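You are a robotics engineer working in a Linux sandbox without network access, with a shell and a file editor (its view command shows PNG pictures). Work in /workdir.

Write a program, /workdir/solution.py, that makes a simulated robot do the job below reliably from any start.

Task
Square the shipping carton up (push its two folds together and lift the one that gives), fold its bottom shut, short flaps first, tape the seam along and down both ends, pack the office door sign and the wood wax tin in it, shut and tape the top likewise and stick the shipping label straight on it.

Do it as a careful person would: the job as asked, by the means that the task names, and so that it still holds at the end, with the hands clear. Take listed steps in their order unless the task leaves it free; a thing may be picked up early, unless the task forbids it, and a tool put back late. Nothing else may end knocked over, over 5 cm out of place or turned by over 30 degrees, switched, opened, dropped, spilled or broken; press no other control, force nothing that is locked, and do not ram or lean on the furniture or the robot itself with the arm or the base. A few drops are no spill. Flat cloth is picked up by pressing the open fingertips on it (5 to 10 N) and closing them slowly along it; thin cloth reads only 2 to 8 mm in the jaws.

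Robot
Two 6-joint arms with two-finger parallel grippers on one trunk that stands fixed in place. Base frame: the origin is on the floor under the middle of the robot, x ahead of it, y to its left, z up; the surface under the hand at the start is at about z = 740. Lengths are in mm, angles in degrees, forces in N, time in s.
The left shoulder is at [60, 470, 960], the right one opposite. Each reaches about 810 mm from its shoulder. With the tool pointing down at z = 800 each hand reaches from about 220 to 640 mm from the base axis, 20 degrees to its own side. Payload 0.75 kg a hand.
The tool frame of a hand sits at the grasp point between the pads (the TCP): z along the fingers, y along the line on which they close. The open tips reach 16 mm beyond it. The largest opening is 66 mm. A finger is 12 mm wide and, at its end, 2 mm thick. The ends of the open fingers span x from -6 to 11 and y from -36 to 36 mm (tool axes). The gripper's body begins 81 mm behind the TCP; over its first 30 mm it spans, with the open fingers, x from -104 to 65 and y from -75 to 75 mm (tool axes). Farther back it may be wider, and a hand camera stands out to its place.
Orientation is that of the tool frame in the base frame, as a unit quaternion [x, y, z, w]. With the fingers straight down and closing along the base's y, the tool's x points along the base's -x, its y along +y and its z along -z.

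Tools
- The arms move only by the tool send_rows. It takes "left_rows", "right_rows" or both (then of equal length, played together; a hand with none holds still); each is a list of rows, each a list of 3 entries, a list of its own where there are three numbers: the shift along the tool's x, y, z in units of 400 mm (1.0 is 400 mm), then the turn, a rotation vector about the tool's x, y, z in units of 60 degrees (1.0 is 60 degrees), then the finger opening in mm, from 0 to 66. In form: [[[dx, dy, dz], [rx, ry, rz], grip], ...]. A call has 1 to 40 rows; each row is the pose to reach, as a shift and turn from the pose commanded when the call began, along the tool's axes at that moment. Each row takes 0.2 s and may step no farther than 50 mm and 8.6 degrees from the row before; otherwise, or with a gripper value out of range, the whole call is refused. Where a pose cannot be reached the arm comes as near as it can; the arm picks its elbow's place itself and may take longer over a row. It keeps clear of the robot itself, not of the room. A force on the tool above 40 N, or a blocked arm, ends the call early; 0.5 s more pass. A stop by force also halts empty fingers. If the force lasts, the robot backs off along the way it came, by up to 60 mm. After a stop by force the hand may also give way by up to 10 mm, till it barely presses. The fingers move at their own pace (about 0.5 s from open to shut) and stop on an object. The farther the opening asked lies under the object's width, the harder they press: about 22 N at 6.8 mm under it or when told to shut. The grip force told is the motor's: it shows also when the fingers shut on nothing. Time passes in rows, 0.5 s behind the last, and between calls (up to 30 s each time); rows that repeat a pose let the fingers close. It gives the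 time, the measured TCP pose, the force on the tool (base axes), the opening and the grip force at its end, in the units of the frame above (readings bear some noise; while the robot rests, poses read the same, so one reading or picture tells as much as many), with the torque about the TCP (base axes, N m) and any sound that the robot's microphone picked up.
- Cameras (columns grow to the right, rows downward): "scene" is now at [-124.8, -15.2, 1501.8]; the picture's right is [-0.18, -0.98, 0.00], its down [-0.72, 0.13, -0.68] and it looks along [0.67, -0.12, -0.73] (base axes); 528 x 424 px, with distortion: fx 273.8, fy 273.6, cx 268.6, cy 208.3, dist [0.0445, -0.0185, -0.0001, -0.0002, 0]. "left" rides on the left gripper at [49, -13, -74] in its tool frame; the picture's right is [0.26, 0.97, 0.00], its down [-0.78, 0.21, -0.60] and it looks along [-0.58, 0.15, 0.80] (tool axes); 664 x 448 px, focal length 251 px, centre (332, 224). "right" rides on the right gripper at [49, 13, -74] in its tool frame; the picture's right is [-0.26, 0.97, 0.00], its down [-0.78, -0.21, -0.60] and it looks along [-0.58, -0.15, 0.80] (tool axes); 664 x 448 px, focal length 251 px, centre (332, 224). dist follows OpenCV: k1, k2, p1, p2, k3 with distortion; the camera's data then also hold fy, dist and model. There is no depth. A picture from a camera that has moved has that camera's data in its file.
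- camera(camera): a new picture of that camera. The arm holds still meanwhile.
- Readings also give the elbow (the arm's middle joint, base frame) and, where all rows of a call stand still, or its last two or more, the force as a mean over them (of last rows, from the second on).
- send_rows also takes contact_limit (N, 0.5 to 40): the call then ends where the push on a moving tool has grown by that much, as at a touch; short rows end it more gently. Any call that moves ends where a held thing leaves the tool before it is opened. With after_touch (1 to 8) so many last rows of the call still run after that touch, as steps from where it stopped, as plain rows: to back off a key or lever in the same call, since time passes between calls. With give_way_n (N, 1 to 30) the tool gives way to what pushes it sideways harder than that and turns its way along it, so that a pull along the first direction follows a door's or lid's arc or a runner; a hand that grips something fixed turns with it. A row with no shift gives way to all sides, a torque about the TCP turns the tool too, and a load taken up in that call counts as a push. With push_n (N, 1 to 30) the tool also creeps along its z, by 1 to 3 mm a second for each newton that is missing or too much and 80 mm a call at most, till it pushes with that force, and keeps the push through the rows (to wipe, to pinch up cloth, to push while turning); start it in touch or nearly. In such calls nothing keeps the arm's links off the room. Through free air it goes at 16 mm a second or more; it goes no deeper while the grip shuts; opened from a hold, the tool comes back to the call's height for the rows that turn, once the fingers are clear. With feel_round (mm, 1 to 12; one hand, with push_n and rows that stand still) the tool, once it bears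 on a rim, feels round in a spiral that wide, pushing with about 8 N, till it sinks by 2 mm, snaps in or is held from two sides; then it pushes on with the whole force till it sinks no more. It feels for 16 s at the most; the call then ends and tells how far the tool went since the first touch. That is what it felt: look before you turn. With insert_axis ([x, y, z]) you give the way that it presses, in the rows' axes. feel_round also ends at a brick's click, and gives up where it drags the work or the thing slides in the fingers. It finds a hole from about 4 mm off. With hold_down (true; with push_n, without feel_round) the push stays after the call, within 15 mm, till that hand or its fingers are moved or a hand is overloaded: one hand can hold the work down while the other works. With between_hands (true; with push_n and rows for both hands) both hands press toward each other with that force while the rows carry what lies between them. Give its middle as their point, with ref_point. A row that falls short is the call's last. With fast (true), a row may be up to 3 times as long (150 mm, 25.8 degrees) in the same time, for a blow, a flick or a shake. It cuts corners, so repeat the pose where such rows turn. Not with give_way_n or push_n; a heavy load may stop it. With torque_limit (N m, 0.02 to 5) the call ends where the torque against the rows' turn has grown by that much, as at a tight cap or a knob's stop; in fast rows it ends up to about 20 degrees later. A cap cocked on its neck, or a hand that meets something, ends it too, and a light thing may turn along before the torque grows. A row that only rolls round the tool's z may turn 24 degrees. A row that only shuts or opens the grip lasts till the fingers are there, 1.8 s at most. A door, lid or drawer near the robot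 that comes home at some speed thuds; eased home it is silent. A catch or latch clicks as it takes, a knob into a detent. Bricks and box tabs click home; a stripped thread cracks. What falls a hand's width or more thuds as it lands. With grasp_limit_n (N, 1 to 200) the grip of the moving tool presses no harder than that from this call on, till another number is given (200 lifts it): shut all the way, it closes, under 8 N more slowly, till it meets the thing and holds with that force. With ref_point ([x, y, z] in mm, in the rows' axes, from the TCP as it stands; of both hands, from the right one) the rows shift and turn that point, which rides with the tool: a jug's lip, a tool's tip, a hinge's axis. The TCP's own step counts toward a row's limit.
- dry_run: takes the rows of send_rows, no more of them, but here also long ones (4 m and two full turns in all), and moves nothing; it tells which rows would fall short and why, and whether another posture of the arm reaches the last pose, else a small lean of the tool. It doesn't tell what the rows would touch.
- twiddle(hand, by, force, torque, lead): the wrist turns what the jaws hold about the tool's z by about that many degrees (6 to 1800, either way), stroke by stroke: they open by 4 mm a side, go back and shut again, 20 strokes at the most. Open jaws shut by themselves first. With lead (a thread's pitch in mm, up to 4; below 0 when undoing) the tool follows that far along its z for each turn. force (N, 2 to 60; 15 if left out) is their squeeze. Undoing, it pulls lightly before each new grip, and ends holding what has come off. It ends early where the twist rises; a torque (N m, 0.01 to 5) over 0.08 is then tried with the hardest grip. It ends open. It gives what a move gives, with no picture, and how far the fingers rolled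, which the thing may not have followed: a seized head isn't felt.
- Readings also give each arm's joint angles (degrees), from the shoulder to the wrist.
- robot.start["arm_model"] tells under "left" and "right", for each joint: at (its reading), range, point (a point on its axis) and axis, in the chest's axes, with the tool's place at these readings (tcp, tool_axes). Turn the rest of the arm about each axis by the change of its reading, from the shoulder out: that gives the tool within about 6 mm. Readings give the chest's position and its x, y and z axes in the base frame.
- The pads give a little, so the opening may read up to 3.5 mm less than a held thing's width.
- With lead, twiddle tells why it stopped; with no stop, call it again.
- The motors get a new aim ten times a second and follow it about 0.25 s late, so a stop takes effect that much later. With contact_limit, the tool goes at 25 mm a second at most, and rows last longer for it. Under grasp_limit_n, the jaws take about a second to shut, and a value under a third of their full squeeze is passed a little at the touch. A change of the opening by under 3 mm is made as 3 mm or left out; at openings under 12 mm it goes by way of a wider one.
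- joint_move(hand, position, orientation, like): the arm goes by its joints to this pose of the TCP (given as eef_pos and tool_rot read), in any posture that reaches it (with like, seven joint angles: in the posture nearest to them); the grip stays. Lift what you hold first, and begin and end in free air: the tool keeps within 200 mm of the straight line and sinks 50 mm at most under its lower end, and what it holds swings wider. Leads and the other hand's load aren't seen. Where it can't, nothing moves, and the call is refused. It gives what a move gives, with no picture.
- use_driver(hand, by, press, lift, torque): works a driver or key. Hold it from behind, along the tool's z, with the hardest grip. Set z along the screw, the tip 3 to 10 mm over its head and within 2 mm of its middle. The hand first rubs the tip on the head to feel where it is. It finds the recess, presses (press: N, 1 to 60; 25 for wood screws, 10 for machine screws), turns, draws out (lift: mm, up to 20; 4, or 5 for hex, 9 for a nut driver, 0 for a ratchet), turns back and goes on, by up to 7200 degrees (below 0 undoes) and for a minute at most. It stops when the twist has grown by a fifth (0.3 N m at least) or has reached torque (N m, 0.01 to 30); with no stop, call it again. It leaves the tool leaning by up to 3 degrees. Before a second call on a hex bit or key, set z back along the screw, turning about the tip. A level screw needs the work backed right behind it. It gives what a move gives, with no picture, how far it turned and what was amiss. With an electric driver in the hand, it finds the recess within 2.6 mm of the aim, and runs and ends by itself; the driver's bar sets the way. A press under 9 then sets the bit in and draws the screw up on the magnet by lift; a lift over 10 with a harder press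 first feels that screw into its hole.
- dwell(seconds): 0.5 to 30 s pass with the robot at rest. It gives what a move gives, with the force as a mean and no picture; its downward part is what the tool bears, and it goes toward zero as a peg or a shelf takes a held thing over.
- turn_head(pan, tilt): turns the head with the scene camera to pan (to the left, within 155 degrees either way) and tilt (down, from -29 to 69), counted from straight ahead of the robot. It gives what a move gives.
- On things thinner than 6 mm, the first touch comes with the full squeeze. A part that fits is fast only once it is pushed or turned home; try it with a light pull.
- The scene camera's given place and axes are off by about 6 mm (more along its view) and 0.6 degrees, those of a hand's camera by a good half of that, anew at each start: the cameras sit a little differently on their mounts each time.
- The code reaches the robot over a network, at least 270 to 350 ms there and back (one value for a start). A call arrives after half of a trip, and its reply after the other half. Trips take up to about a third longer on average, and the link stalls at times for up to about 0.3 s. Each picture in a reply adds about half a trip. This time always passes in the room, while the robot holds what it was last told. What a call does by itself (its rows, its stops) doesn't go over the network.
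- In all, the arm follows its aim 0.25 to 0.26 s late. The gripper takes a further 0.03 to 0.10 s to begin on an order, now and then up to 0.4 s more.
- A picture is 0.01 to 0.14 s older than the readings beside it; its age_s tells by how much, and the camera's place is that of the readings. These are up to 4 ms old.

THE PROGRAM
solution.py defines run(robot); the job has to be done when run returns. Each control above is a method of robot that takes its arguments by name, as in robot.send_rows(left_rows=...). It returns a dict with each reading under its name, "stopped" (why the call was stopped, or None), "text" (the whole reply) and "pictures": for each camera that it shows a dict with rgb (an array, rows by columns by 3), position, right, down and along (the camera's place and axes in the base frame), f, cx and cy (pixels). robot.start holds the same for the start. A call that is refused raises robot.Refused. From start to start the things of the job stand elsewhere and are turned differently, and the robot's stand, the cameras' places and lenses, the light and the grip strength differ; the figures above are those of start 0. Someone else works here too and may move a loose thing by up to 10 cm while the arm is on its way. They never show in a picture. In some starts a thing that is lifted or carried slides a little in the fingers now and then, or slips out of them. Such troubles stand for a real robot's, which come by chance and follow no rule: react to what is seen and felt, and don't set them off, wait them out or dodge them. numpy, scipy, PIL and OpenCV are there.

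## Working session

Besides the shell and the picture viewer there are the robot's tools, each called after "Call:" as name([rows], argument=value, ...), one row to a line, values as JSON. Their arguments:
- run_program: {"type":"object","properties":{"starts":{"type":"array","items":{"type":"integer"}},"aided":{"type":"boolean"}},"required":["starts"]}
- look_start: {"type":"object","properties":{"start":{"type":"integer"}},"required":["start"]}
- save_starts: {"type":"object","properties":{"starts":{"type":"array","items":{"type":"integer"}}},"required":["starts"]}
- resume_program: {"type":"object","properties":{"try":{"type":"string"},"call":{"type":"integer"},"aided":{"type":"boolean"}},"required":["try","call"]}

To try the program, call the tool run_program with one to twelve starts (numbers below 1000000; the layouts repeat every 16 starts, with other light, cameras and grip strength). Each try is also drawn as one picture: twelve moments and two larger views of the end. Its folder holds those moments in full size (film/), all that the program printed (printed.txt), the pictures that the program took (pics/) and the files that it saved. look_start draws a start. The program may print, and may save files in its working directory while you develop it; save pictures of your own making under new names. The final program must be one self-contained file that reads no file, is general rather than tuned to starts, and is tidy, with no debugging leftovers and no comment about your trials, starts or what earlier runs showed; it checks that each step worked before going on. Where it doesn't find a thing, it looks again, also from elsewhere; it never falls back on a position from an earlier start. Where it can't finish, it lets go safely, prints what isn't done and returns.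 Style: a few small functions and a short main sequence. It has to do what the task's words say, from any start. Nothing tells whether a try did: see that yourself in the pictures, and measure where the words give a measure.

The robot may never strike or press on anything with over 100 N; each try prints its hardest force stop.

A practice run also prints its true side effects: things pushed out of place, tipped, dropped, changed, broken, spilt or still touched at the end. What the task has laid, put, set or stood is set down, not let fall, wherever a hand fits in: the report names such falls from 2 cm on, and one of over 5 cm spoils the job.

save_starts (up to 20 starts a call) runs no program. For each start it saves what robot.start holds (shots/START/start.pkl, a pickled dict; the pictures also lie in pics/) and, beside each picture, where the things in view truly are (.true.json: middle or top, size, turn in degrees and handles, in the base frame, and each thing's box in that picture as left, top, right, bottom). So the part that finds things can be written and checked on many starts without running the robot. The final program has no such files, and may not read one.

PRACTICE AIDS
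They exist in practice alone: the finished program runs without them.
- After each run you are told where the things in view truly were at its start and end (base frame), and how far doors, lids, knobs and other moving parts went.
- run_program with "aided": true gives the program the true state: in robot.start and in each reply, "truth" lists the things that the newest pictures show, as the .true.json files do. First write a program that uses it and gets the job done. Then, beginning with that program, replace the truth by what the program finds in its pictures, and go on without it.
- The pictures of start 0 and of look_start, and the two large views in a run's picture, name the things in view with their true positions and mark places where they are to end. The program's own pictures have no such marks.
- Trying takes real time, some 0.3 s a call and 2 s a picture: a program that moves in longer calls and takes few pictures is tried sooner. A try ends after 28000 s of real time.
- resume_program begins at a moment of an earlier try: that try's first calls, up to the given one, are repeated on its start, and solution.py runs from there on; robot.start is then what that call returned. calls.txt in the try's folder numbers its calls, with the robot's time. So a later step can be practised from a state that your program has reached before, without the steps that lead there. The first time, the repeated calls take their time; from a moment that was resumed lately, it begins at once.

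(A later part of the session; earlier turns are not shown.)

```bash
cd /workdir; ls; ls dev; wc -l dev/*.py; cat dev/job.py
```

```text
dev
pics
runs
shots
solution.py
start0
bench.py
c1.py
c2.py
c3.py
c4.py
c5.py
c6.py
c7.py
cal.py
cal2.py
core.py
dbg.py
e.py
e1.py
e2.py
e3.py
e4.py
e5.py
e6.py
e7.py
e8.py
edges.json
fake.py
fk.sh
fr.py
fr2.py
fr3.py
fr4.py
fr5.py
g1.py
g2.py
g3.py
job.py
l.sh
lay.py
layouts.json
ld.py
lib0.py
lib1.py
log.sh
m1.py
m2.py
m3.py
mk.py
mont.py
motion.py
off.py
old
ov.py
p.sh
parts.txt
s.sh
show.py
sq.sh
sub.py
t.sh
t1.py
t2.py
t3.py
t4.py
t5.py
t6.py
v.sh
vision.py
vt.py
x1.py
   204 dev/bench.py
    23 dev/c1.py
    26 dev/c2.py
    22 dev/c3.py
    22 dev/c4.py
    26 dev/c5.py
    24 dev/c6.py
    23 dev/c7.py
    60 dev/cal.py
    32 dev/cal2.py
   185 dev/core.py
   140 dev/dbg.py
    49 dev/e.py
    17 dev/e1.py
    20 dev/e2.py
    20 dev/e3.py
    16 dev/e4.py
    33 dev/e5.py
    20 dev/e6.py
    13 dev/e7.py
    18 dev/e8.py
    76 dev/fake.py
    15 dev/fr.py
    25 dev/fr2.py
    13 dev/fr3.py
    10 dev/fr4.py
    26 dev/fr5.py
    19 dev/g1.py
    10 dev/g2.py
    18 dev/g3.py
   662 dev/job.py
    28 dev/lay.py
    13 dev/ld.py
    38 dev/lib0.py
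   135 dev/lib1.py
    18 dev/m1.py
     9 dev/m2.py
    17 dev/m3.py
    18 dev/mk.py
    13 dev/mont.py
   221 dev/motion.py
     3 dev/off.py
    22 dev/ov.py
    23 dev/show.py
     8 dev/sub.py
    15 dev/t1.py
    11 dev/t2.py
    12 dev/t3.py
     8 dev/t4.py
     7 dev/t5.py
     7 dev/t6.py
   287 dev/vision.py
    23 dev/vt.py
     9 dev/x1.py
  2812 total


# ---------------------------------------------------------------- the sign and the tin

def grasp_place(bench, thing, place):
    """The thing's place, turned the way the left hand best takes it."""
    away = heading(place.o - SHOULDER['left'])
    if thing is bench.sign:
        return Pose(*place.o[:2], away + wrap(place.yaw - away, 180))
    return max((Pose(*place.o[:2], away + turn) for turn in range(-75, 76, 15)), key=lambda p: min(grasp_ease(p), 10) / 2
               + min(p.gap(bench.obstacles(thing), -15, 15, -45, 45), 15) - abs(p.yaw - away) / 30)


def pick_up(bot, bench, thing):
    def grasp(place, back, z):
        place = grasp_place(bench, thing, place)
        return reaching('left', place(-back, 0, z), grasp_axes(place), 66, 0)

    place = thing.place = grasp_place(bench, thing, bench.close_in(thing, lambda place: grasp(place, 35, 125)))
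    thing.axes = rot(Z, -place.yaw) @ grasp(place, 0, 21)[1]
    bot.move(left=thing.carried(place, 34))
    bot.settle('left')
    bot.move(left=thing.carried(place, 0), step=10)
    thing.take(bot)
    bot.move(left=thing.carried(place, 60), step=15)


def set_down(bot, thing, place):
    bot.move(left=thing.carried(place, 24), step=20)
    bot.settle('left', tolerance=3, tries=1)
    bot.move(left=thing.carried(place, -3), step=6)
    thing.let_go(bot, 66)
    thing.place = place
    bot.move(left=thing.carried(place, 105))


def make_room(bot, bench):
    """Moves the sign and the tin aside, out of the room that the work on the carton takes."""
    for thing in sorted((bench.sign, bench.tin), key=lambda thing: -bench.find(thing).o[1]):
        if thing.outline()[:, 1].min() < 245:
            spot = bench.free_spot(thing)
            pick_up(bot, bench, thing)
            way = np.linspace(thing.place.o, spot.o, 12)
            height = 60 if bench.label.place.gap(way, *bench.label.bounds) > 90 else 120
            bot.move(left=[thing.carried(thing.place, height), thing.carried(spot, height)], step=25)
            set_down(bot, thing, spot)
            check(bench.find(thing).near(spot, 30, 91), 'the %s is not where it was put' % thing.name)


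def pack(bot, bench, thing, side):
    """Sets a thing down in the carton, on that side of its middle line."""
    box = bench.carton((upright, SPREAD))
    bench.find(thing)
    pick_up(bot, bench, thing)

    def at(v, z, tilt):
        return box(3, v * side, z), rot(box.u, tilt * side) @ rot(Z, box.yaw) @ thing.axes

    bot.move(left=thing.carried(thing.place, 225))
    bench.hover(left=at(0, 140, 0))
    bot.move(left=at(0, 20, 0))
    bot.settle('left', tolerance=3, tries=2)
    bot.move(left=[at(14, -15, 8), at(31, -45, 16), at(31, -77, 16)], step=7, turn=3)
    check(box.local(bot.left.pose[0])[2] < -58, 'the %s does not go down into the carton' % thing.name)
    thing.let_go(bot, thing.width + 9)
    bot.move(left=[at(24, -35, 16), at(0, 20, 0), at(0, 140, 0)], step=12, turn=4)
    thing.place = None
    bot.view('left')


# ---------------------------------------------------------------- opening the carton

def opening_axes(flat):
    return {hand: rot(flat.v, 33 * MIRROR[hand]) @ frame(-Z, -flat.u) for hand in HANDS}


def opening_room(flat, things, edge):
    """The least clearance that opening the carton has where it lies."""
    axes = opening_axes(flat)
    reach = [spare_reach(h, flat(u, -25, z) - TIP * axes[h][:, 2], axes[h])
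             for h, u, z in (('left', -128, 0), ('right', 284, 0), ('right', -20, 75))]
    return min(flat.gap(things, -215, 260, -127, 127), flat.gap(things, -260, -128, -90, 80),
               flat.gap(things, 260, 410, -100, 0), min(flat(-215, -127)[0], flat(260, -127)[0]) - PLATE + 15,
               min(flat(-140, -35)[0], flat(290, -35)[0]) - edge - 5, flat(-40)[1] + 175, *reach)


def opening_place(flat, things, edge):
    """A place near the flat carton's own with room to open it."""
    def merit(place):
        sweep = flat.toward(place, .5).gap(things, -110, 260, -127, 127)
        return min(opening_room(place, things, edge), 35) + min(sweep, 0) - norm(place(75) - flat(75)) / 40 \
            - abs(place.yaw - flat.yaw) / 8

    return max((Pose(x, y, yaw) for x in range(310, int(edge) + 140, 10) for y in range(-260, 30, 10)
                for yaw in range(-105, -69, 5)), key=merit)


def drag(bot, bench, goal):
    """Slides the flat carton under the open fingertips. It only turns on the way, so a short way takes a detour."""
    flat = bench.box
    detour = X * np.clip(2 * abs(goal.yaw - flat.yaw) - norm(goal(75) - flat(75)) / 2, 0, 40)
    places = [flat.toward(goal, t) for t in np.linspace(0, 1, 9)]
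    points = [place(75) + detour * (1 - abs(k - 4) / 4) for k, place in enumerate(places)]

    def at(k, z, pull=0):
        force = unit(points[k] - points[k - 1] + Z) * pull
        return reaching('right', points[k] + Z * z, frame(-Z, -places[k].u), 66, force=force)

    bench.hover(right=at(0, 110))
    bot.move(right=at(0, 35), step=15)
    bot.settle('right', tolerance=3, tries=2)
    bot.move(right=at(0, 16), step=10)
    bot.move(right=(None,), hold=7, push_n=19)
    bot.move(right=[at(k, 16, 9) for k in range(1, 9)] + [at(8, 16)], step=12, turn=3, hold=2, push_n=19)
    bot.move(right=[at(8, 30), at(8, 90)], step=15)
    bench.box = goal


def press_down(bot, hand, force, path):
    """Follows a path while the hand bears down with that force."""
    bot.push_on(**{hand: path}, step=5, hold=1, push_n=force, insert_axis=list(bot.arms[hand].sent[1].T @ -Z))


def square_up(bot, bench):
    """Pushes the folds together, lifts the right one and bends the tube past square, since it springs back.

    With its rear finger on the table, the right hand meets the fold between its two layers, where it gives best.
    """
    flat, right = bench.box, bot.right
    u, axes = flat.u, opening_axes(flat)

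    def stop(at, z, lean=0):
        return reaching('left', flat(at, -25, z), rot(flat.v, -lean) @ axes['left'], 0)

    def fold(tip, push=0):
        return reaching('right', tip, axes['right'], 14, force=-u * push)

    def arc(angles, push, radius=150):
        return [fold(hinge + u * (radius * cos(a) - 4) + Z * radius * sin(a), push) for a in angles]

    bench.hover(left=stop(-126, 90), right=fold(flat(282, -25, 90)))
    bot.move(left=stop(-126, 20), right=fold(flat(282, -25, 24)))
    bot.settle(*HANDS, tolerance=2.5, tries=2)
    press_down(bot, 'left', 5, [stop(-126, 2)] * 5 + [stop(-108, 2)])
    press_down(bot, 'right', 3, [fold(flat(282, -25, 6))] * 5 + [fold(flat(264, -25, 6), push) for push in (0, 18)])
    hinge = V(*(right.tip - u * 150)[:2], TABLE + 4)
    bot.push_on(right=arc([12], 17), step=3)
    bot.push_on(right=arc([15], 15) + arc([20], 13) + arc([25], 10), step=6)
    bot.push_on(left=stop(-110, 5, 12), right=arc((35, 45, 55, 65), 6), step=8)
    bot.push_on(right=arc((75, 82, 89), 2, 148), step=6)
    press_down(bot, 'right', 12, [(None,)] * 6)
    bot.push_on(left=[stop(-130, 14, 12), stop(-180, 70, 12), stop(-310, 230, 12)], step=12)
    bot.push_on(right=arc(range(93, 130, 3), 2, 147), step=8, hold=8)
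    bot.push_on(right=arc(range(120, 84, -5), 0), step=10)
    bot.push_on(right=(right.aim[0] - right.aim[1][:, 2] * 40, None, 24), step=6)
    bot.push_on(right=(right.aim[0] + Z * 60,))


def stand_up(bot, bench):
    """Pinches the upper long flap at the near end and lets the carton hang from it, that end up."""
    shift, rise = 75 * cos(bench.state[0]), 75 * sin(bench.state[0])
    tube, goal = Pose(*bench.box(shift)[:2], bench.box.yaw), bench.site

    def path(flip, spin):
        def at(t, up=0, back=0, grip=0):
            axes = rot(Z, tube.yaw + spin * t) @ rot(X, -90 * min(1, t / .65))
            centre = tube.toward(goal, t)(0, 0, np.interp(t, (0, .2, .55, .8, 1), (rise + 2, 150, 172, 150, 140)))
            p = centre + axes @ (V(shift, -50, rise) + rot(X, -np.interp(t, (0, .1), (8, 15))) @ V(0, -66, 0))
            z = axes @ rot(X, -np.interp(t, (0, .2), (25, 15))) @ Y
            return p + Z * up - z * back, frame(z, np.cross(axes[:, 0], z) * flip), grip

        return [at(0, 70, 70, 60), at(0, -4, 50, 60), at(0, -4, 0, 60), at(0, 4)] + [at(t / 15) for t in range(1, 16)]

    turn = wrap(goal.yaw - tube.yaw, 180)
    ways = [(hand, path(flip, turn + more)) for hand in HANDS for flip in (1, -1) for more in (0, -180, 180)]
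    ways.sort(key=lambda option: -ease(*option))
    hand, way = next((option for option in ways[:4] if bot.can_follow(*option)), ways[0])
    arm = bot.arms[hand]
    bench.hover(**{hand: way[0]})
    bot.move(**{hand: way[1]})
    bot.settle(hand, tolerance=3, tries=2)
    bot.move(**{hand: way[2]}, step=12)
    bot.move(**{hand: way[3]}, hold=3)
    check(arm.width > 1.5, 'the flap was missed')
    bot.move(**{hand: way[4:]}, step=20, turn=5)
    p, R = arm.aim
    plumb = rot(np.cross(R[:, 2], -Z), 12) @ R
    bot.move(**{hand: (p - Z * (14 - arm.miss()[2]) + (R - plumb)[:, 2] * 66, plumb)}, step=4, turn=2)
    bot.grip(**{hand: 40})
    bot.move(**{hand: (arm.aim[0] + Z * 70,)})
    bench.box = goal


def erect(bot, bench):
    """Opens the flat carton and stands it on its top flaps."""
    for patience in range(8):
        flat = bench.carton(*LYING, *ERECT)
        if bench.shape is inverted:
            return
        if bench.state[0] > 30:
            stand_up(bot, bench)
            continue
        things = bench.obstacles()
        goal, room = opening_place(flat, things, bench.edge), opening_room(flat, things, bench.edge)
        if room < min(15, opening_room(goal, things, bench.edge) - 14) - 5 * patience:
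            drag(bot, bench, goal)
        else:
            square_up(bot, bench)
    raise Trouble('the carton does not stand up')


# ---------------------------------------------------------------- moving the carton

def carry(bot, bench, goal, bends=()):
    """Takes the open carton to the goal by its short flaps, and there shears it through these angles."""
    box, shear, goal = bench.box, bench.state[0], goal.at(bench.box.o[2])

    def at(hand, flip, place, angle, z, grip=0):
        wall = bearing(place.yaw + angle) * MIRROR[hand]
        return reaching(hand, place(111 * MIRROR[hand], 0, z) - wall * 45, frame(-Z, np.cross(wall, Z) * flip), grip, 0)

    lifted = [(box.toward(goal, t), shear + (90 - shear) * t, 60) for t in (0, .25, .5, .75, 1)]
    lifted += [(goal, angle, 57) for angle in bends]
    flips = {h: max((1, -1), key=lambda flip: ease(h, [at(h, flip, *s) for s in lifted])) for h in HANDS}

    def both(*station):
        return {h: at(h, flips[h], *station) for h in HANDS}

    bench.hover(**both(box, shear, 120, 56))
    bot.move(**both(box, shear, 46, 56))
    bot.settle(*HANDS, tolerance=4, tries=1)
    bot.grip(left=0, right=0, hold=3)
    check(min(bot.left.width, bot.right.width) > 1.5, 'a short flap was missed')
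    bot.move(**together(*[both(*station) for station in lifted]), step=10, turn=4)
    bot.move(**both(goal, 90, 42), step=5)
    bot.grip(left=40, right=40)
    bot.move(**both(goal, 90, 125, 40))
    bench.box = goal


def make_square(bot, bench):
    """Brings the open carton to where its flaps are folded, and bends it square there."""
    for _ in range(4):
        box = bench.carton(*ERECT)
        square = bench.state[0] > 80
        if square and box.near(bench.site, 22, 7):
            return
        carry(bot, bench, bench.site, () if square else [*range(100, 161, 10), *[160] * 12, *range(150, 89, -10)])
    raise Trouble('the carton does not stand square in its place')


def clamp(place, roll, lean, gap, squeeze=0):
    """Both hands' poses with the open fingertips at the carton's end walls, rolled about its length."""
    poses = {}
    for hand in HANDS:
        out, y = place.u * MIRROR[hand], rot(place.u, roll) @ place.v * MIRROR[hand]
        z, tip = -out * cos(lean) - Z * sin(lean), place.o + out * (114 + gap)
        R = frame(z - y * (y @ z), y)
        poses[hand] = *loaded(hand, tip - TIP * R[:, 2], R, (-out * squeeze, tip)), 66
    return poses


def swivel(bot, bench, goal):
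    """Slides and turns the standing carton on the table between the fingertips."""
    start = bench.box.raised(-40)
    goal = goal.at(start.o[2])
    bench.hover(**clamp(start.raised(140), 180, 70, 40))
    bot.move(**clamp(start, 180, 56, 24))
    bot.settle(*HANDS, tolerance=4, tries=2)
    bot.move(**together(*[clamp(start.toward(goal, t / 6), 180, 56, 4) for t in range(7)]), step=10, turn=3)
    bot.move(**together(clamp(goal, 180, 56, 30), clamp(goal.raised(140), 180, 56, 70)), step=15)
    bench.box = goal


def slide_to(bot, bench, goal, shape, *states):
    """Gets the standing carton, in one of these states, to the goal. Gives the middle of its top."""
    for tolerance in 22, 25, 30, 35:
        box = bench.carton(*[(shape, state) for state in states])
        if box.near(goal, tolerance, tolerance / 3):
            return box
        swivel(bot, bench, goal)
    raise Trouble('the carton does not go to its place')


def roll_over(bot, bench, goal):
    """Takes the carton between both hands and sets it on its taped bottom. The tips only hold square to a wall."""
    start, high, goal = bench.box.raised(-70), goal.at(TABLE + 175), goal.at(TABLE + 70)
    bench.hover(**clamp(start.raised(90), -25, 20, 60))
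    bot.move(**clamp(start.raised(8), -25, 7, 20))
    bot.settle(*HANDS, tolerance=3, tries=2)
    bot.move(**together(clamp(start, -25, 7, 0), clamp(start, -25, 7, 0, 11)), step=6, hold=1)
< truncated lines 420-439 >
...n((upright, OPEN))


# ---------------------------------------------------------------- the flaps

def leaning(box, hand, lean):
    """Tool axes that lean back along the carton toward the hand's side, closing across it, camera up."""
    return frame(-Z * cos(lean) - box.u * MIRROR[hand] * sin(lean), box.v * MIRROR[hand])


def on_long_flaps(box, angle, side, radius=58, push=0):
    """Both hands' shut fingertips on the outside (side 1) or inside (-1) of the long flaps, folded in by that angle."""
    v, z = 75 - radius * sin(angle) + 6 * side * cos(angle), radius * cos(angle) + 5 * side * sin(angle)
    lean, apart = np.interp(v, (20, 35, 65), (42, 35, 25)) + max(z - 55, 0) / 4, np.interp(v, (20, 35), (12, 0))
    inward, down = box.v * cos(min(angle, 90)), -Z * sin(min(angle, 90))
    return {h: reaching(h, box(apart * MIRROR[h], -v * MIRROR[h], z - 4), leaning(box, h, lean), 0,
                        force=(inward * MIRROR[h] + down) * push * side) for h in HANDS}


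def spread_flaps(bot, bench, shape):
    """Bends the long flaps outward, so that a hand fits in between."""
    box = bench.carton((shape, OPEN), (shape, SPREAD))
    bench.hover(**on_long_flaps(box, 8, -1, 140))
    bot.move(**on_long_flaps(box, 18, -1, 55))
    bot.settle(*HANDS, tolerance=4, tries=1)
    bot.move(**together(*[on_long_flaps(box, a, -1, 55, 3) for a in (-5, -20, -32)]), step=8, hold=8)
    bot.move(**together(*[on_long_flaps(box, a, -1, r) for a, r in ((-10, 58), (5, 80), (0, 170))]), step=15)


def fold_short_flaps(bot, bench, shape):
    """Folds each short flap while the other hand steadies the carton, then holds both far past level for a while."""
    box = slide_to(bot, bench, bench.site, shape, SPREAD, FOLDED)

    def at(hand, u, z, lean=0, push=0):
        out = MIRROR[hand]
        return reaching(hand, box(u * out, 0, z - 8), leaning(box, hand, lean), 0, force=-box.u * out * push)

    def both(*station):
        return {hand: at(hand, *station) for hand in HANDS}

    def arc(hand):
        return [at(hand, 112 - radius * sin(a) + 7 * cos(a), radius * cos(a) + 4 * sin(a), 13 - a / 8, push)
                for a, radius, push in ((0, 54, 2), (30, 54, 5), (50, 52, 4), (70, 50, 2), (88, 45, 0))]

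    bench.hover(**both(146, 130, 12))
    bot.move(left=at('left', 146, 8, 18), right=at('right', 146, 56, 12))
    bot.settle(*HANDS, tolerance=4, tries=1)
    bot.move(left=at('left', 119, 8, 18, 2), right=arc('right'), step=8)
    bot.move(left=[at('left', 138, 8, 18), at('left', 138, 56, 13)] + arc('left'), step=8)
    bot.move(**together(both(72, -10), both(76, -30), both(83, -43, -3, -4)), step=8)
    bot.call('dwell', seconds=9)
    depth = -max(box.local(arm.tip)[2] for arm in bot.arms.values())
    P_('   depth', depth)
    bot.move(**together(both(78, -30), both(80, 60), both(100, 140, 12)), step=20)
    check(depth > 38, 'the short flaps do not go down')
    bench.carton((shape, SPREAD), (shape, FOLDED))
    check(min(bench.state[2], bench.state[4]) > 60, 'the short flaps have sprung back')


def shut_long_flaps(bot, bench):
    """Folds both long flaps down and leaves the left hand pressing on both, astride the seam."""
    box = bench.box
    bench.hover(**on_long_flaps(box, -20, 1, 135))
    bot.move(**together(on_long_flaps(box, -35, 1, 105), on_long_flaps(box, -46, 1, 70)))
    bot.settle(*HANDS, tolerance=4, tries=1)
    folding = (-20, 2), (0, 4), (20, 6), (40, 6), (60, 6), (80, 4), (102, 0)
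    bot.move(**together(*[on_long_flaps(box, a, 1, push=push) for a, push in folding]), step=7, hold=2)
    R = leaning(box, 'left', 38)
    bot.move(left=[reaching('left', box(-42, 20, 6), R), reaching('left', box(-55, 0, 6), R, 44)], step=6, hold=1)
    bot.settle('left', tolerance=3, tries=2)
    bot.move(left=reaching('left', box(-55, 0, -3), R, force=-Z * 14), step=6)
    bot.move(right=reaching('right', box(90, -30, 120), leaning(box, 'right', 38)))
    bot.rest('right')


# ---------------------------------------------------------------- the tape gun

ROLLER = V(141.5, -50.5, 0)


def gun_grip(x):
    """The tool's axes and point in the gun's frame, from the gun's pitch, three shifts, twist and roll in the jaws."""
    return turn_by((x[5], 0, x[4])).T @ rot(Y, -x[0]) @ frame(-Z, -Y), V(x[1], x[3] - 17, x[2])


def gun_pose(origin, axes, grip):
    """The tool's pose that puts the held gun's frame there."""
    R, p = gun_grip(grip)
    return origin + axes @ p, axes @ R


def sight_grip(bot, bench):
    """Sees how the gun lies in the jaws, since it droops and may slide."""
    p, R = bot.right.pose

    def held(parts):
        return lambda x: [p + (part - gun_grip(x)[1]) @ gun_grip(x)[0] @ R.T for part in parts]

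    grip, _ = bot.view('right').fit('red', held(GUN_RED), bench.grip, (12, 8, 8, 1.5, 5, 2), (60, 40, 25, 12, 6, 3))
    bench.grip, count = bot.view('scene').fit('gun', held(GUN_BODY), grip, (3, 3, 3, 3, 2, 2), (5, 3, 2, 2))
    check(count > 20, 'the tape gun is not to be seen in the hand')


def take_gun(bot, bench):
    def at(place, z):
        return *gun_pose(place(0, 0, 29 + z), rot(Z, place.yaw), (33, -43.4, -6, 0, 0, 0)), 60

    gun = bench.gun
    bench.find(gun, bot.view('scene'))
    place = bench.close_in(gun, lambda place: at(place, 110))
    bot.move(right=at(place, 38))
    bot.settle('right')
    bot.move(right=at(place, 0), step=10)
    gun.take(bot)
    gun.home, bench.grip = gun.home or place, V(40, -43.4, -2, 0, 0, 0)
    bot.move(right=[at(place, 60)[:2], at(place, 280)[:2]], step=15)


def return_gun(bot, bench):
    def at(z):
        return gun_pose(bench.gun.home(0, 0, 29 + z), rot(Z, bench.gun.home.yaw), bench.grip)

    bot.fly(right=at(280))
    bot.move(right=at(90), step=20)
    sight_grip(bot, bench)
    bot.move(right=at(30), step=10)
    bot.settle('right', tolerance=4, tries=2)
    press_down(bot, 'right', 4, [at(14)] * 9)
    bench.gun.let_go(bot, 60)
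    bench.gun.place = bench.gun.home
    bot.move(right=(bot.right.aim[0] + Z * 130,))


class Taper:
    """Leads the gun's roller along the carton's seam."""

    def __init__(self, bot, bench):
        self.bot, self.bench, self.bias = bot, bench, np.zeros(3)

    def pose(self, u, z, slope, along=0, up=0):
        """The tool's pose with the roller at (u, z), pushing with (along, up), and the gun rising at that slope."""
        box = self.bench.box
        x, y = box.u * cos(slope) - Z * sin(slope), box.u * sin(slope) + Z * cos(slope)
        axes, roller = np.column_stack([x, y, np.cross(x, y)]), box(u, 0, z)
        p, R = gun_pose(roller - axes @ ROLLER, axes, self.bench.grip)
        p, R = loaded('right', p, R, (box.u * along + Z * up, roller), (Z * 5, p + (roller - p) * .42))
        return p + box(*self.bias) - box.o, R

    def roller(self):
        (p, R), (axes, point) = self.bot.right.pose, gun_grip(self.bench.grip)
        return self.bench.box.local(p + R @ axes.T @ (ROLLER - point))

    def go(self, u, z, *how, fix=(0, .7, 0), step=6, turn=3, hold=0):
        """Moves on, and takes that share of the roller's miss out of the later moves."""
        self.bot.push_on(right=self.pose(u, z, *how), step=step, turn=turn, hold=hold)
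        check(self.bench.gun.still_held(self.bot), 'the tape gun has slipped from the hand')
        self.bias -= (self.roller() - V(u, 0, z)) * V(*fix)
        return self.roller()


def hold_aside(bot, box):
    """Moves the left hand off the seam, to hold the carton down by the far flap."""
    R, p = frame(-Z + bearing(box.yaw - 65), -bearing(box.yaw + 25)), bot.left.pose[0]
    bot.move(left=[(p + Z * 40,), (p + Z * 60 - box.u * 40 + box.v * 100,)], step=20)
    bot.fly(left=reaching('left', box(0, 62, 50), R, 0))
    bot.move(left=reaching('left', box(0, 54, 14), R))
    bot.settle('left', tolerance=3, tries=1)
    bot.move(left=reaching('left', box(0, 54, -3), R, force=-Z * 14), step=6)


def lay_tape(bot, bench):
    """Rolls the tape up the far end wall, along the seam and down the near end wall, and tears it off there.

    The gun twists in the jaws under load, so the edges are found by touch: the roller springs on where a face ends.
    """
    gun = Taper(bot, bench)
    bot.fly(right=gun.pose(200, 60, 100))
    sight_grip(bot, bench)
    gun.go(155, -38, 135, fix=(.5, .8, .8), step=20, turn=6)
    bot.heard = ''
    gun.go(122, -38, 135, -7, fix=(0, .7, .5), hold=1)
    gun.go(122, -20, 131, -7)
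    wall = gun.go(122, 0, 126, -7)[0]
    check('rip' in bot.heard, 'the tape does not take')
    for z in range(12, 45, 8):
        if gun.go(122, z, 126, -7)[0] < wall - 12:
            break
    gun.bias, top = gun.bias * V(1, 1, 0) + V(wall - 112, 0, 0), 6
    for u, slope in (80, 108), (40, 80):
        top = gun.go(u, top, slope, 0, -6)[2]
    hold_aside(bot, bench.box)
    for u, slope in (0, 75), (-45, 68), (-80, 56), (-105, 43):
        top = gun.go(u, top, slope, 0, -6)[2]
    for u in range(-118, -160, -10):
        low = gun.go(u, top, 42, 0, -6)[2]
        if low < top - 10:
            break
    gun.go(u, low - 4, 35)
    for z in np.linspace(low - 6, -55, 3):
        gun.go(-124, z, 29, 7)
    bot.move(right=[gun.pose(*s) for s in ((-150, -55, 28), (-175, -45, 40), (-170, 10, 55), (-120, 70, 70))], step=15)
    bot.move(left=(bot.left.pose[0] + Z * 90,))


def tape_shut(bot, bench, shape):
    """Folds the long flaps of the carton's upper end shut and tapes them."""
    slide_to(bot, bench, bench.site, shape, FOLDED, AJAR, SHUT)
    if bench.taped() == 1:
        return
    shut_long_flaps(bot, bench)
    bench.carton((shape, SHUT), clear=False)
    check(bench.lies_shut(), 'the long flaps are not shut')
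    take_gun(bot, bench)
    lay_tape(bot, bench)
    return_gun(bot, bench)
    bench.carton((shape, SHUT))
    check(bench.taped() == 1, 'the tape does not cover the seam')
    look(bot,'right',bench.box(270,0,90),bench.box(110,0,-40))


# ---------------------------------------------------------------- the label

def label_grasp(label, style, back=0, up=0, pitch=20):
    """The left hand's pose at a label's near end: the fingers nearly level, askew by the style's angle, either way up."""
    askew, flip = style
    way = bearing(label.yaw + askew)
    return reaching('left', label(-43, -.47 * askew, up) - way * back, rot(label.v, pitch) @ frame(way, Z * flip))[:2]


def take_label(bot, bench, spot):
    label = bench.find(bench.label).raised(75)

    def merit(style):
        poses = [label_grasp(place, style, *how) for place in (label, spot) for how in ((45, 90), (40, 0), (0, 0))]
        return min(ease('left', poses), 12) - abs(style[0]) / 10

    style = max(((askew, flip) for askew in range(-45, 46, 15) for flip in (-1, 1)), key=merit)
    P_(style, merit(style))
    bot.fly(left=(*label_grasp(label, style, 45, 90), 30))
    bot.move(left=label_grasp(label, style, 40))
    bot.settle('left')
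    bot.view('left')
    bot.move(left=label_grasp(label, style), step=8)
    bot.settle('left', tries=2)
    bot.grip(left=0, hold=3)
    bench.label.held = True
    bot.move(left=[label_grasp(label, style, back, up) for back, up in ((0, 15), (5, 40), (30, 90), (30, 150))], step=6)
    bot.view('left'); bot.view('scene')
    return style


def stick_label(bot, bench):
    """Lays the label's far end on the carton, presses it on, lets go of the near end and presses that on too."""
    box = bench.carton((upright, SHUT))
    spot = Pose(*box(-8, 32)[:2], box.yaw, box.o[2])
    style = take_label(bot, bench, spot)

    def held(up, pitch, back=0):
        sag = 100 - np.sqrt(100 ** 2 - min(up, 60) ** 2)
        return label_grasp(Pose(*spot(sag)[:2], spot.yaw, spot.o[2]), style, back, up, pitch)

    def tap(u):
        R = leaning(box, 'right', 10)
        bot.move(right=reaching('right', spot(u, 0, 22), R))
        bot.move(right=reaching('right', spot(u), R, force=-Z * 7), step=6, hold=1)
        bot.move(right=reaching('right', spot(u, 0, 22), R), step=10)

    bench.hover(left=held(130, 15))
    bot.move(left=held(75, 15))
    bot.settle('left')
    bot.view('scene'); bot.view('left')
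    bot.move(left=[held(45, 15), held(25, 20), held(5, 26)], step=6)
    bot.view('scene'); bot.view('left')
    bot.fly(right=reaching('right', spot(45, 0, 80), leaning(box, 'right', 10), 0))
    for u in (45, 15, -15):
        tap(u)
    bot.grip(left=12)
    bench.label.held = False
    bot.move(left=[held(8, 26, 30), held(70, 26, 80)], step=8)
    tap(-45)
    bot.move(right=(bot.right.aim[0] + Z * 80,))
    bench.carton((upright, SHUT))


# ---------------------------------------------------------------- the job

TRIES = 4


def back_off(bot, bench, hand):
    """Lets go of the carton, and takes the hand up and out of the work."""
    arm = bot.arms[hand]
    if not any(thing.hand == hand and thing.still_held(bot) for thing in bench.things):
        bot.push_on(**{hand: (None, None, max(arm.grip, 30))}, hold=2)
    p, R = arm.aim
    p = p - R[:, 2] * 30
    bot.push_on(**{hand: [(p + Z * 10,), reaching(hand, V(*p[:2], max(p[2], 1030)), R, ahead=0)]}, step=15)


def withdraw(bot, bench):
    """Gets both hands clear, and sets down what they hold."""
    try:
        for hand in HANDS:
            back_off(bot, bench, hand)
        if bench.gun.held:
            return_gun(bot, bench)
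        for thing in bench.sign, bench.tin:
            if thing.held:
                bot.fly(left=thing.carried(thing.place, 260))
                set_down(bot, thing, thing.place)
        bot.rest()
    except Trouble as trouble:
        print('On the way out:', trouble)


def persist(bot, bench, step, *args):
    """Tries a step a few times, each time from a fresh look. True if it worked."""
    for _ in range(TRIES):
        try:
            step(bot, bench, *args)
            return True
        except Trouble as trouble:
            print('Trouble:', trouble)
            withdraw(bot, bench)
    return False


def plan(bench):
    return [('calibrate the arms and cameras', calibrate),
            ('find the things', survey),
            ('make room', make_room),
            ('open the carton', erect),
            ('square it up', make_square),
            ('spread its long bottom flaps', spread_flaps, inverted),
            ('fold its short bottom flaps', fold_short_flaps, inverted),
            ('shut and tape the bottom', tape_shut, inverted),
            ('turn the carton over', turn_over),
            ('spread its long top flaps', spread_flaps, upright),
            ('pack the door sign', pack, bench.sign, 1),
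            ('pack the wax tin', pack, bench.tin, -1),
            ('fold the short top flaps', fold_short_flaps, upright),
            ('shut and tape the top', tape_shut, upright),
            ('stick the label on', stick_label)]


def run(robot):
    bot = Bot(robot)
    bench = Bench(bot)
    steps = plan(bench)
    while steps and persist(bot, bench, *steps[0][1:]):
        steps.pop(0)
    print('Not done: ' + ', '.join(step[0] for step in steps) if steps else 'Done.')
```

```bash
cd /workdir; cat dev/core.py dev/motion.py
```

```text
import cv2
import numpy as np
from scipy.ndimage import gaussian_filter1d, map_coordinates
from scipy.spatial.transform import Rotation

HANDS = ('left', 'right')
X, Y, Z = np.eye(3)
TABLE = 740.0
TIP = 16.0


class Trouble(Exception):
    """A step did not work."""


def check(condition, complaint):
    if not condition:
        raise Trouble(complaint)


# ---------------------------------------------------------------- geometry

def V(*a):
    return np.array(a, float)


def norm(v):
    return float(np.linalg.norm(v))


def unit(v):
    return np.asarray(v, float) / norm(v)


def cos(deg):
    return np.cos(np.radians(deg))


def sin(deg):
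    return np.sin(np.radians(deg))


def wrap(deg, period=360):
    return (deg + period / 2) % period - period / 2


def heading(v):
    return float(np.degrees(np.arctan2(v[1], v[0])))


def bearing(deg):
    return V(cos(deg), sin(deg), 0)


def turn_by(vec):
    return cv2.Rodrigues(np.radians(np.asarray(vec, float)))[0]


def turn_of(R):
    return np.degrees(Rotation.from_matrix(R).as_rotvec())


def rot(axis, deg):
    return turn_by(unit(axis) * deg)


def frame(z, y):
    """Tool axes with the fingers along z, closing as nearly along y as can be."""
    z = unit(z)
    y = unit(y - z * (y @ z))
    return np.column_stack([np.cross(y, z), y, z])


class Pose:
    """A place with level axes: u at the heading yaw, v to its left, z up."""

    def __init__(self, x, y, yaw, z=TABLE):
        self.o, self.yaw = V(x, y, z), float(yaw)
        self.u, self.v = bearing(yaw), bearing(yaw + 90)

    def __call__(self, u, v=0.0, z=0.0):
        return self.o + self.u * u + self.v * v + Z * z

    @property
    def values(self):
        return V(*self.o[:2], self.yaw)

    def at(self, z):
        return Pose(*self.values, z)

    def raised(self, by):
        return self.at(self.o[2] + by)

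    def toward(self, other, t):
        x, y, z = self.o + (other.o - self.o) * t
        return Pose(x, y, self.yaw + (other.yaw - self.yaw) * t, z)

    def near(self, other, mm, degrees):
        return norm((self.o - other.o)[:2]) < mm and abs(wrap(self.yaw - other.yaw, 180)) < degrees

    def local(self, points):
        return (np.asarray(points) - self.o) @ np.column_stack([self.u, self.v, Z])

    def outline(self, u0, u1, v0, v1):
        corners = [self(u0, v0), self(u1, v0), self(u1, v1), self(u0, v1), self(u0, v0)]
        return np.vstack([np.linspace(a, b, int(norm(b - a) / 15) + 2) for a, b in zip(corners, corners[1:])])

    def gap(self, points, u0, u1, v0, v1):
        """Distance of the nearest point from a rectangle; negative inside."""
        u, v = self.local(points).T[:2]
        du, dv = np.maximum(u0 - u, u - u1), np.maximum(v0 - v, v - v1)
        return float((np.hypot(np.maximum(du, 0), np.maximum(dv, 0)) + np.minimum(np.maximum(du, dv), 0)).min())


# ---------------------------------------------------------------- arm model

SHOULDER = {'left': V(60, 470, 960), 'right': V(60, -470, 960)}
MIRROR = {'left': -1, 'right': 1}
FLANGE = frame(X, Y)
REACH = 602.0
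STIFFNESS = V(1.5, 4.5, 3.5, 1.0, 2.5, 0.2)
LOW, HIGH = V(-170, -100, 20, -172, -102, -172), V(170, 68.5, 170, 172, 123, 172)


def links(hand, q):
    """Elbow, wrist, TCP and tool axes at the joint angles q."""
    s = MIRROR[hand]
    waist = rot(Z, s * q[0])
    elbow = SHOULDER[hand] + waist @ rot(Y, q[1]) @ V(60, 0, 300)
    R = waist @ rot(Y, q[1] + q[2] - 90)
    wrist = elbow + 300 * R[:, 0]
    R = R @ rot(X, s * q[3]) @ rot(Y, q[4]) @ rot(X, s * q[5])
    return elbow, wrist, wrist + 200 * R[:, 0], R @ FLANGE


def forward(hand, q):
    return links(hand, q)[2:]


def inverse(hand, p, R, bend):
    """Joint angles for a tool pose, with the wrist bent down (bend 1) or up (-1); beyond reach, for the nearest."""
    s, w = MIRROR[hand], p - 200 * R[:, 2] - SHOULDER[hand]
    d, upper, kink = np.clip(norm(w), 50, REACH), np.hypot(60, 300), np.arctan2(60, 300)
    q0 = heading(w)
    q1 = np.degrees(np.arctan2(norm(w[:2]), w[2]) - np.arccos((upper ** 2 + d * d - 9e4) / (2 * upper * d)) - kink)
    q2 = 180 - np.degrees(np.arccos((upper ** 2 + 9e4 - d * d) / (600 * upper)) - kink)
    M = (rot(Z, q0) @ rot(Y, q1 + q2 - 90)).T @ R @ FLANGE.T
    a, b, c = np.degrees([np.arctan2(bend * M[1, 0], -bend * M[2, 0]), np.arccos(np.clip(M[0, 0], -1, 1)),
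                          np.arctan2(bend * M[0, 1], bend * M[0, 2])])
    return V(s * q0, q1, q2, s * a, bend * b, s * c)


def spare_reach(hand, p, R):
    return REACH - norm(p - 200 * R[:, 2] - SHOULDER[hand])


def ease(hand, poses):
    """How far (degrees, or twice as many mm) a path stays from the arm's limits and from a straight wrist."""
    least, last = 99.0, None
    for p, R, *_ in poses:
        q = inverse(hand, p, R, 1)
        if last is not None and np.abs(q - last).max() > 170:
            return -50
        least, last = min(least, spare_reach(hand, p, R) / 2, (q - LOW).min(), (HIGH - q).min(), q[4] - 8), q
    return least


def loaded(hand, p, R, *loads):
    """The pose to command so that the soft arm stands at (p, R) while it exerts these (force, point) loads."""
    q, torque = inverse(hand, p, R, 1), np.zeros(6)
    p, R = forward(hand, q)
    for k, nudge in enumerate(np.eye(6) * .1):
        p2, R2 = forward(hand, q + nudge)
        torque[k] = sum(force @ (p2 + R2 @ R.T @ (point - p) - point) for force, point in loads) / np.radians(100)
    return forward(hand, q + torque / STIFFNESS)


def reaching(hand, point, R, grip=None, ahead=TIP, force=None):
    """The waypoint with the fingertips at the point, exerting that force. Far out, the hand leans to its shoulder."""
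    for _ in range(30):
        if spare_reach(hand, point - ahead * R[:, 2], R) > 14:
            break
        R = rot(np.cross(R[:, 2], point - SHOULDER[hand]), 1) @ R
    p = point - ahead * R[:, 2]
    return (p, R, grip) if force is None else (*loaded(hand, p, R, (force, point)), grip)


# ---------------------------------------------------------------- motion

REST = {'left': (V(240, 430, 1070), rot(Y, -20) @ frame(-Z, Y)), 'right': (V(230, -490, 1070), rot(Y, -20) @ frame(-Z, Y))}


class Arm:
    """One arm. Poses are true ones: the calibrated errors are taken out on the way to the motors."""

    def __init__(self, hand, reading):
        self.hand = hand
        self.offsets, self.base, self.trim = np.zeros(6), np.zeros(3), np.zeros(6)
        self.read(reading)
        self.adopt(self.raw)
        self.lost = True
        self.grip = float(np.clip(self.width, 0, 66))

    def read(self, reading):
        def get(name):
            return reading[self.hand + '_' + name]

        self.raw = V(*get('eef_pos')), Rotation.from_quat(get('tool_rot')).as_matrix()
        self.q = np.delete(V(*get('joint angles')), 2)
        self.force, self.width = V(*get('force')), get('width')

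    @property
    def pose(self):
        p, R = forward(self.hand, self.q + self.offsets)
        return p + self.base, R

    @property
    def tip(self):
        p, R = self.pose
        return p + TIP * R[:, 2]

    def shifted(self, p, R, sign):
        """The pose with the joint offsets added or taken off. The wrist's fades out where its way is uncertain."""
        q = inverse(self.hand, p, R, 1 if self.q[4] > 0 else -1)
        return forward(self.hand, q + sign * self.offsets * V(1, 1, 1, 1, min(1, abs(q[4]) / 15), 1))

    def command(self, p, R):
        return self.shifted(p + self.trim[:3] - self.base, turn_by(self.trim[3:]) @ R, -1)

    def adopt(self, sent):
        """Takes note of a commanded pose that the robot has set by itself."""
        p, R = self.shifted(*sent, 1)
        self.sent, self.aim = sent, (p + self.base - self.trim[:3], turn_by(-self.trim[3:]) @ R)

    def miss(self):
        p, R = self.pose
        return np.r_[self.aim[0] - p, turn_of(self.aim[1] @ R.T)]

    def arc(self, p, R, grip=None):
        """Waypoints of a move on which the tool's point goes straight, and its axes turn as the joints find easiest."""
        q0, q1 = inverse(self.hand, *self.aim, 1), inverse(self.hand, p, R, 1)
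        steps = np.linspace(0, 1, int(np.abs(q1 - q0).max() / 6) + 2)[1:]
        bowed = [forward(self.hand, q0 + (q1 - q0) * t) for t in steps]
        straight = [(self.aim[0] + (p - self.aim[0]) * t, axes) for t, (_, axes) in zip(steps, bowed)]
        if ease(self.hand, [self.aim] + straight) < min(5, ease(self.hand, [self.aim]) - 2, ease(self.hand, [(p, R)]) - 2):
            straight = [(V(*b[:2], max(b[2], s[2])), axes) for (b, axes), (s, _) in zip(bowed, straight)]
        return [(*pose, grip) for pose in straight]


def between(a, b, t):
    return a[0] + (b[0] - a[0]) * t, a[1] @ turn_by(turn_of(a[1].T @ b[1]) * t)


def paced(start, poses):
    """The start and the poses, none of them farther from the one before than a row may step."""
    path = [start]
    for pose in poses:
        steps = max(norm(pose[0] - path[-1][0]) / 49, norm(turn_of(path[-1][1].T @ pose[1])) / 7.8)
        path.append(pose if steps < 1 else between(path[-1], pose, 1 / steps))
    return path


def row(base, pose, grip):
    return [list(base[1].T @ (pose[0] - base[0]) / 400), list(turn_of(base[1].T @ pose[1]) / 60), float(grip)]


def together(*stations):
    return {hand: [station[hand] for station in stations] for hand in HANDS}


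class Bot:
    def __init__(self, robot):
        self.robot, self.heard = robot, ''
        self.arms = {hand: Arm(hand, robot.start) for hand in HANDS}
        self.left, self.right = self.arms.values()
        self.errors = {'scene': np.zeros(6), 'left': np.zeros(15), 'right': np.zeros(15)}
        self.gains = {}

    def call(self, name, **args):
        try:
            reply = getattr(self.robot, name)(**args)
        except self.robot.Refused as refusal:
            raise Trouble(str(refusal)) from None
        if 'left_eef_pos' in reply:
            for arm in self.arms.values():
                arm.read(reply)
        if reply.get('stopped'):
            for arm in self.arms.values():
                if arm.hand + '_rows' not in args:
                    arm.adopt(arm.raw)
                arm.lost = True
        self.heard += reply['text'].partition('heard:')[2].partition('\n')[0]
        return reply

    def view(self, name):
        picture = self.call('camera', camera=name)['pictures'][name]
        view = View(picture, name, self.arms[name].q if name in HANDS else None, self.errors[name], self.gains.get(name))
        self.gains[name] = view.gains
        return view

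    def correct(self, errors):
        self.errors = errors
        for hand, arm in self.arms.items():
            arm.offsets, arm.base = errors[hand][6:12], errors[hand][12:]
            arm.adopt(arm.sent)

    def sample(self, paths, step, turn):
        """Cuts waypoints (place[, axes[, opening]]; None keeps one) into rows that the hands play together."""
        now = {h: (*self.arms[h].aim, self.arms[h].grip) for h in paths}
        dense = {h: [] for h in paths}
        for k in range(max(map(len, paths.values()))):
            goal = {}
            for h, path in paths.items():
                given = (*path[min(k, len(path) - 1)], None, None)
                goal[h] = tuple(old if new is None else new for old, new in zip(now[h], given))
            n = max(max(norm(goal[h][0] - now[h][0]) / step, norm(turn_of(now[h][1].T @ goal[h][1])) / turn)
                    for h in paths)
            n = max(1, int(np.ceil(n)))
            for h in paths:
                dense[h] += [(*between(now[h], goal[h], i / n), goal[h][2]) for i in range(1, n + 1)]
            now = goal
        return dense

    def play(self, dense, options):
        """Sends one call's rows, and tells why it was stopped, if it was."""
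        sent = {h: paced(self.arms[h].sent, [self.arms[h].command(p, R) for p, R, _ in d]) for h, d in dense.items()}
        rows = {h + '_rows': [row(s[0], pose, w[2]) for pose, w in zip(s[1:], dense[h])] for h, s in sent.items()}
        reply = self.call('send_rows', **rows, **options)
        stopped = reply['stopped'] or 'a pose is out of reach' * ('out of reach' in reply['text'])
        for h, s in sent.items():
            arm = self.arms[h]
            arm.grip, arm.lost = dense[h][-1][2], arm.lost or bool(stopped) or 'push_n' in options
            if 'as far along' in stopped:
                k = int(stopped.split('row ')[1].split()[0])
                line = s[k][0] - s[k - 1][0]
                arm.adopt(between(s[k - 1], s[k], (arm.raw[0] - s[k - 1][0]) @ line / max(line @ line, 1e-6)))
            elif stopped:
                arm.adopt(arm.raw)
            else:
                arm.sent, arm.aim = s[-1], dense[h][-1][:2]
        return stopped

    def push_on(self, step=30, turn=6.5, hold=0, **args):
        """Moves the named hands through their waypoints till something stops them, and tells what did."""
        paths = {h: args.pop(h) for h in HANDS if h in args}
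        dense = self.sample({h: p if isinstance(p, list) else [p] for h, p in paths.items()}, step, turn)
        dense = {h: d + d[-1:] * hold for h, d in dense.items()}
        stopped = ''
        while not stopped and next(iter(dense.values())):
            n = min(40, len(next(iter(dense.values()))))
            for h, d in dense.items():
                n = min([n] + [k for k in range(1, n) if norm(turn_of(self.arms[h].aim[1].T @ d[k][1])) > 100])
            stopped = self.play({h: d[:n] for h, d in dense.items()}, args)
            dense = {h: d[n:] for h, d in dense.items()}
        return stopped

    def move(self, **args):
        stopped = self.push_on(**args)
        check(not stopped, stopped)

    def can_follow(self, hand, path):
        """Whether the arm can fly to these waypoints and go through them without meeting the robot's body."""
        arm = self.arms[hand]
        rows = [row(arm.sent, arm.command(p, R), arm.grip) for p, R, *_ in (arm.arc(*path[0])[::2] + path)[-40:]]
        return 'short by' not in self.call('dry_run', **{hand + '_rows': rows})['text']

    def grip(self, hold=2, **openings):
        self.move(hold=hold, **{h: (None, None, opening) for h, opening in openings.items()})

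    def fly(self, **goals):
        """Moves through free air."""
        for h in goals:
            if self.arms[h].lost or self.arms[h].q[4] < 0:
                self.resync(h)
            self.arms[h].trim = np.zeros(6)
            self.arms[h].adopt(self.arms[h].sent)
        self.move(step=38, **{h: self.arms[h].arc(*goal) for h, goal in goals.items()})

    def rest(self, *hands):
        away = [h for h in hands or HANDS if self.arms[h].lost or norm(self.arms[h].aim[0] - REST[h][0]) > 1]
        if away:
            self.fly(**{h: REST[h] for h in away})

    def settle(self, *hands, tolerance=1.5, tries=3):
        """Takes out the sag and lag of the soft joints."""
        most = V(9, 9, 9, 3, 3, 3)
        for _ in range(tries):
            off = [h for h in hands if norm(self.arms[h].miss() * V(1, 1, 1, 1.5, 1.5, 1.5)) > tolerance]
            if not off:
                return
            for h in off:
                self.arms[h].trim += np.clip(self.arms[h].miss() * V(1, 1, 1, .7, .7, .7), -most, most)
            self.move(**{h: self.arms[h].aim for h in off})

    def resync(self, hand):
        """Makes the commanded pose a known one again, with the wrist bent down."""
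        arm = self.arms[hand]
        q = np.clip(inverse(hand, *arm.raw, 1), LOW + 1, HIGH - 1)
        p, R = forward(hand, q)
        try:
            self.call('joint_move', hand=hand, position=list(p), like=list(np.insert(q, 2, 0)),
                      orientation=list(Rotation.from_matrix(R).as_quat()))
        except Trouble:
            return
        arm.trim, arm.lost = np.zeros(6), False
        arm.adopt((p, R))
```

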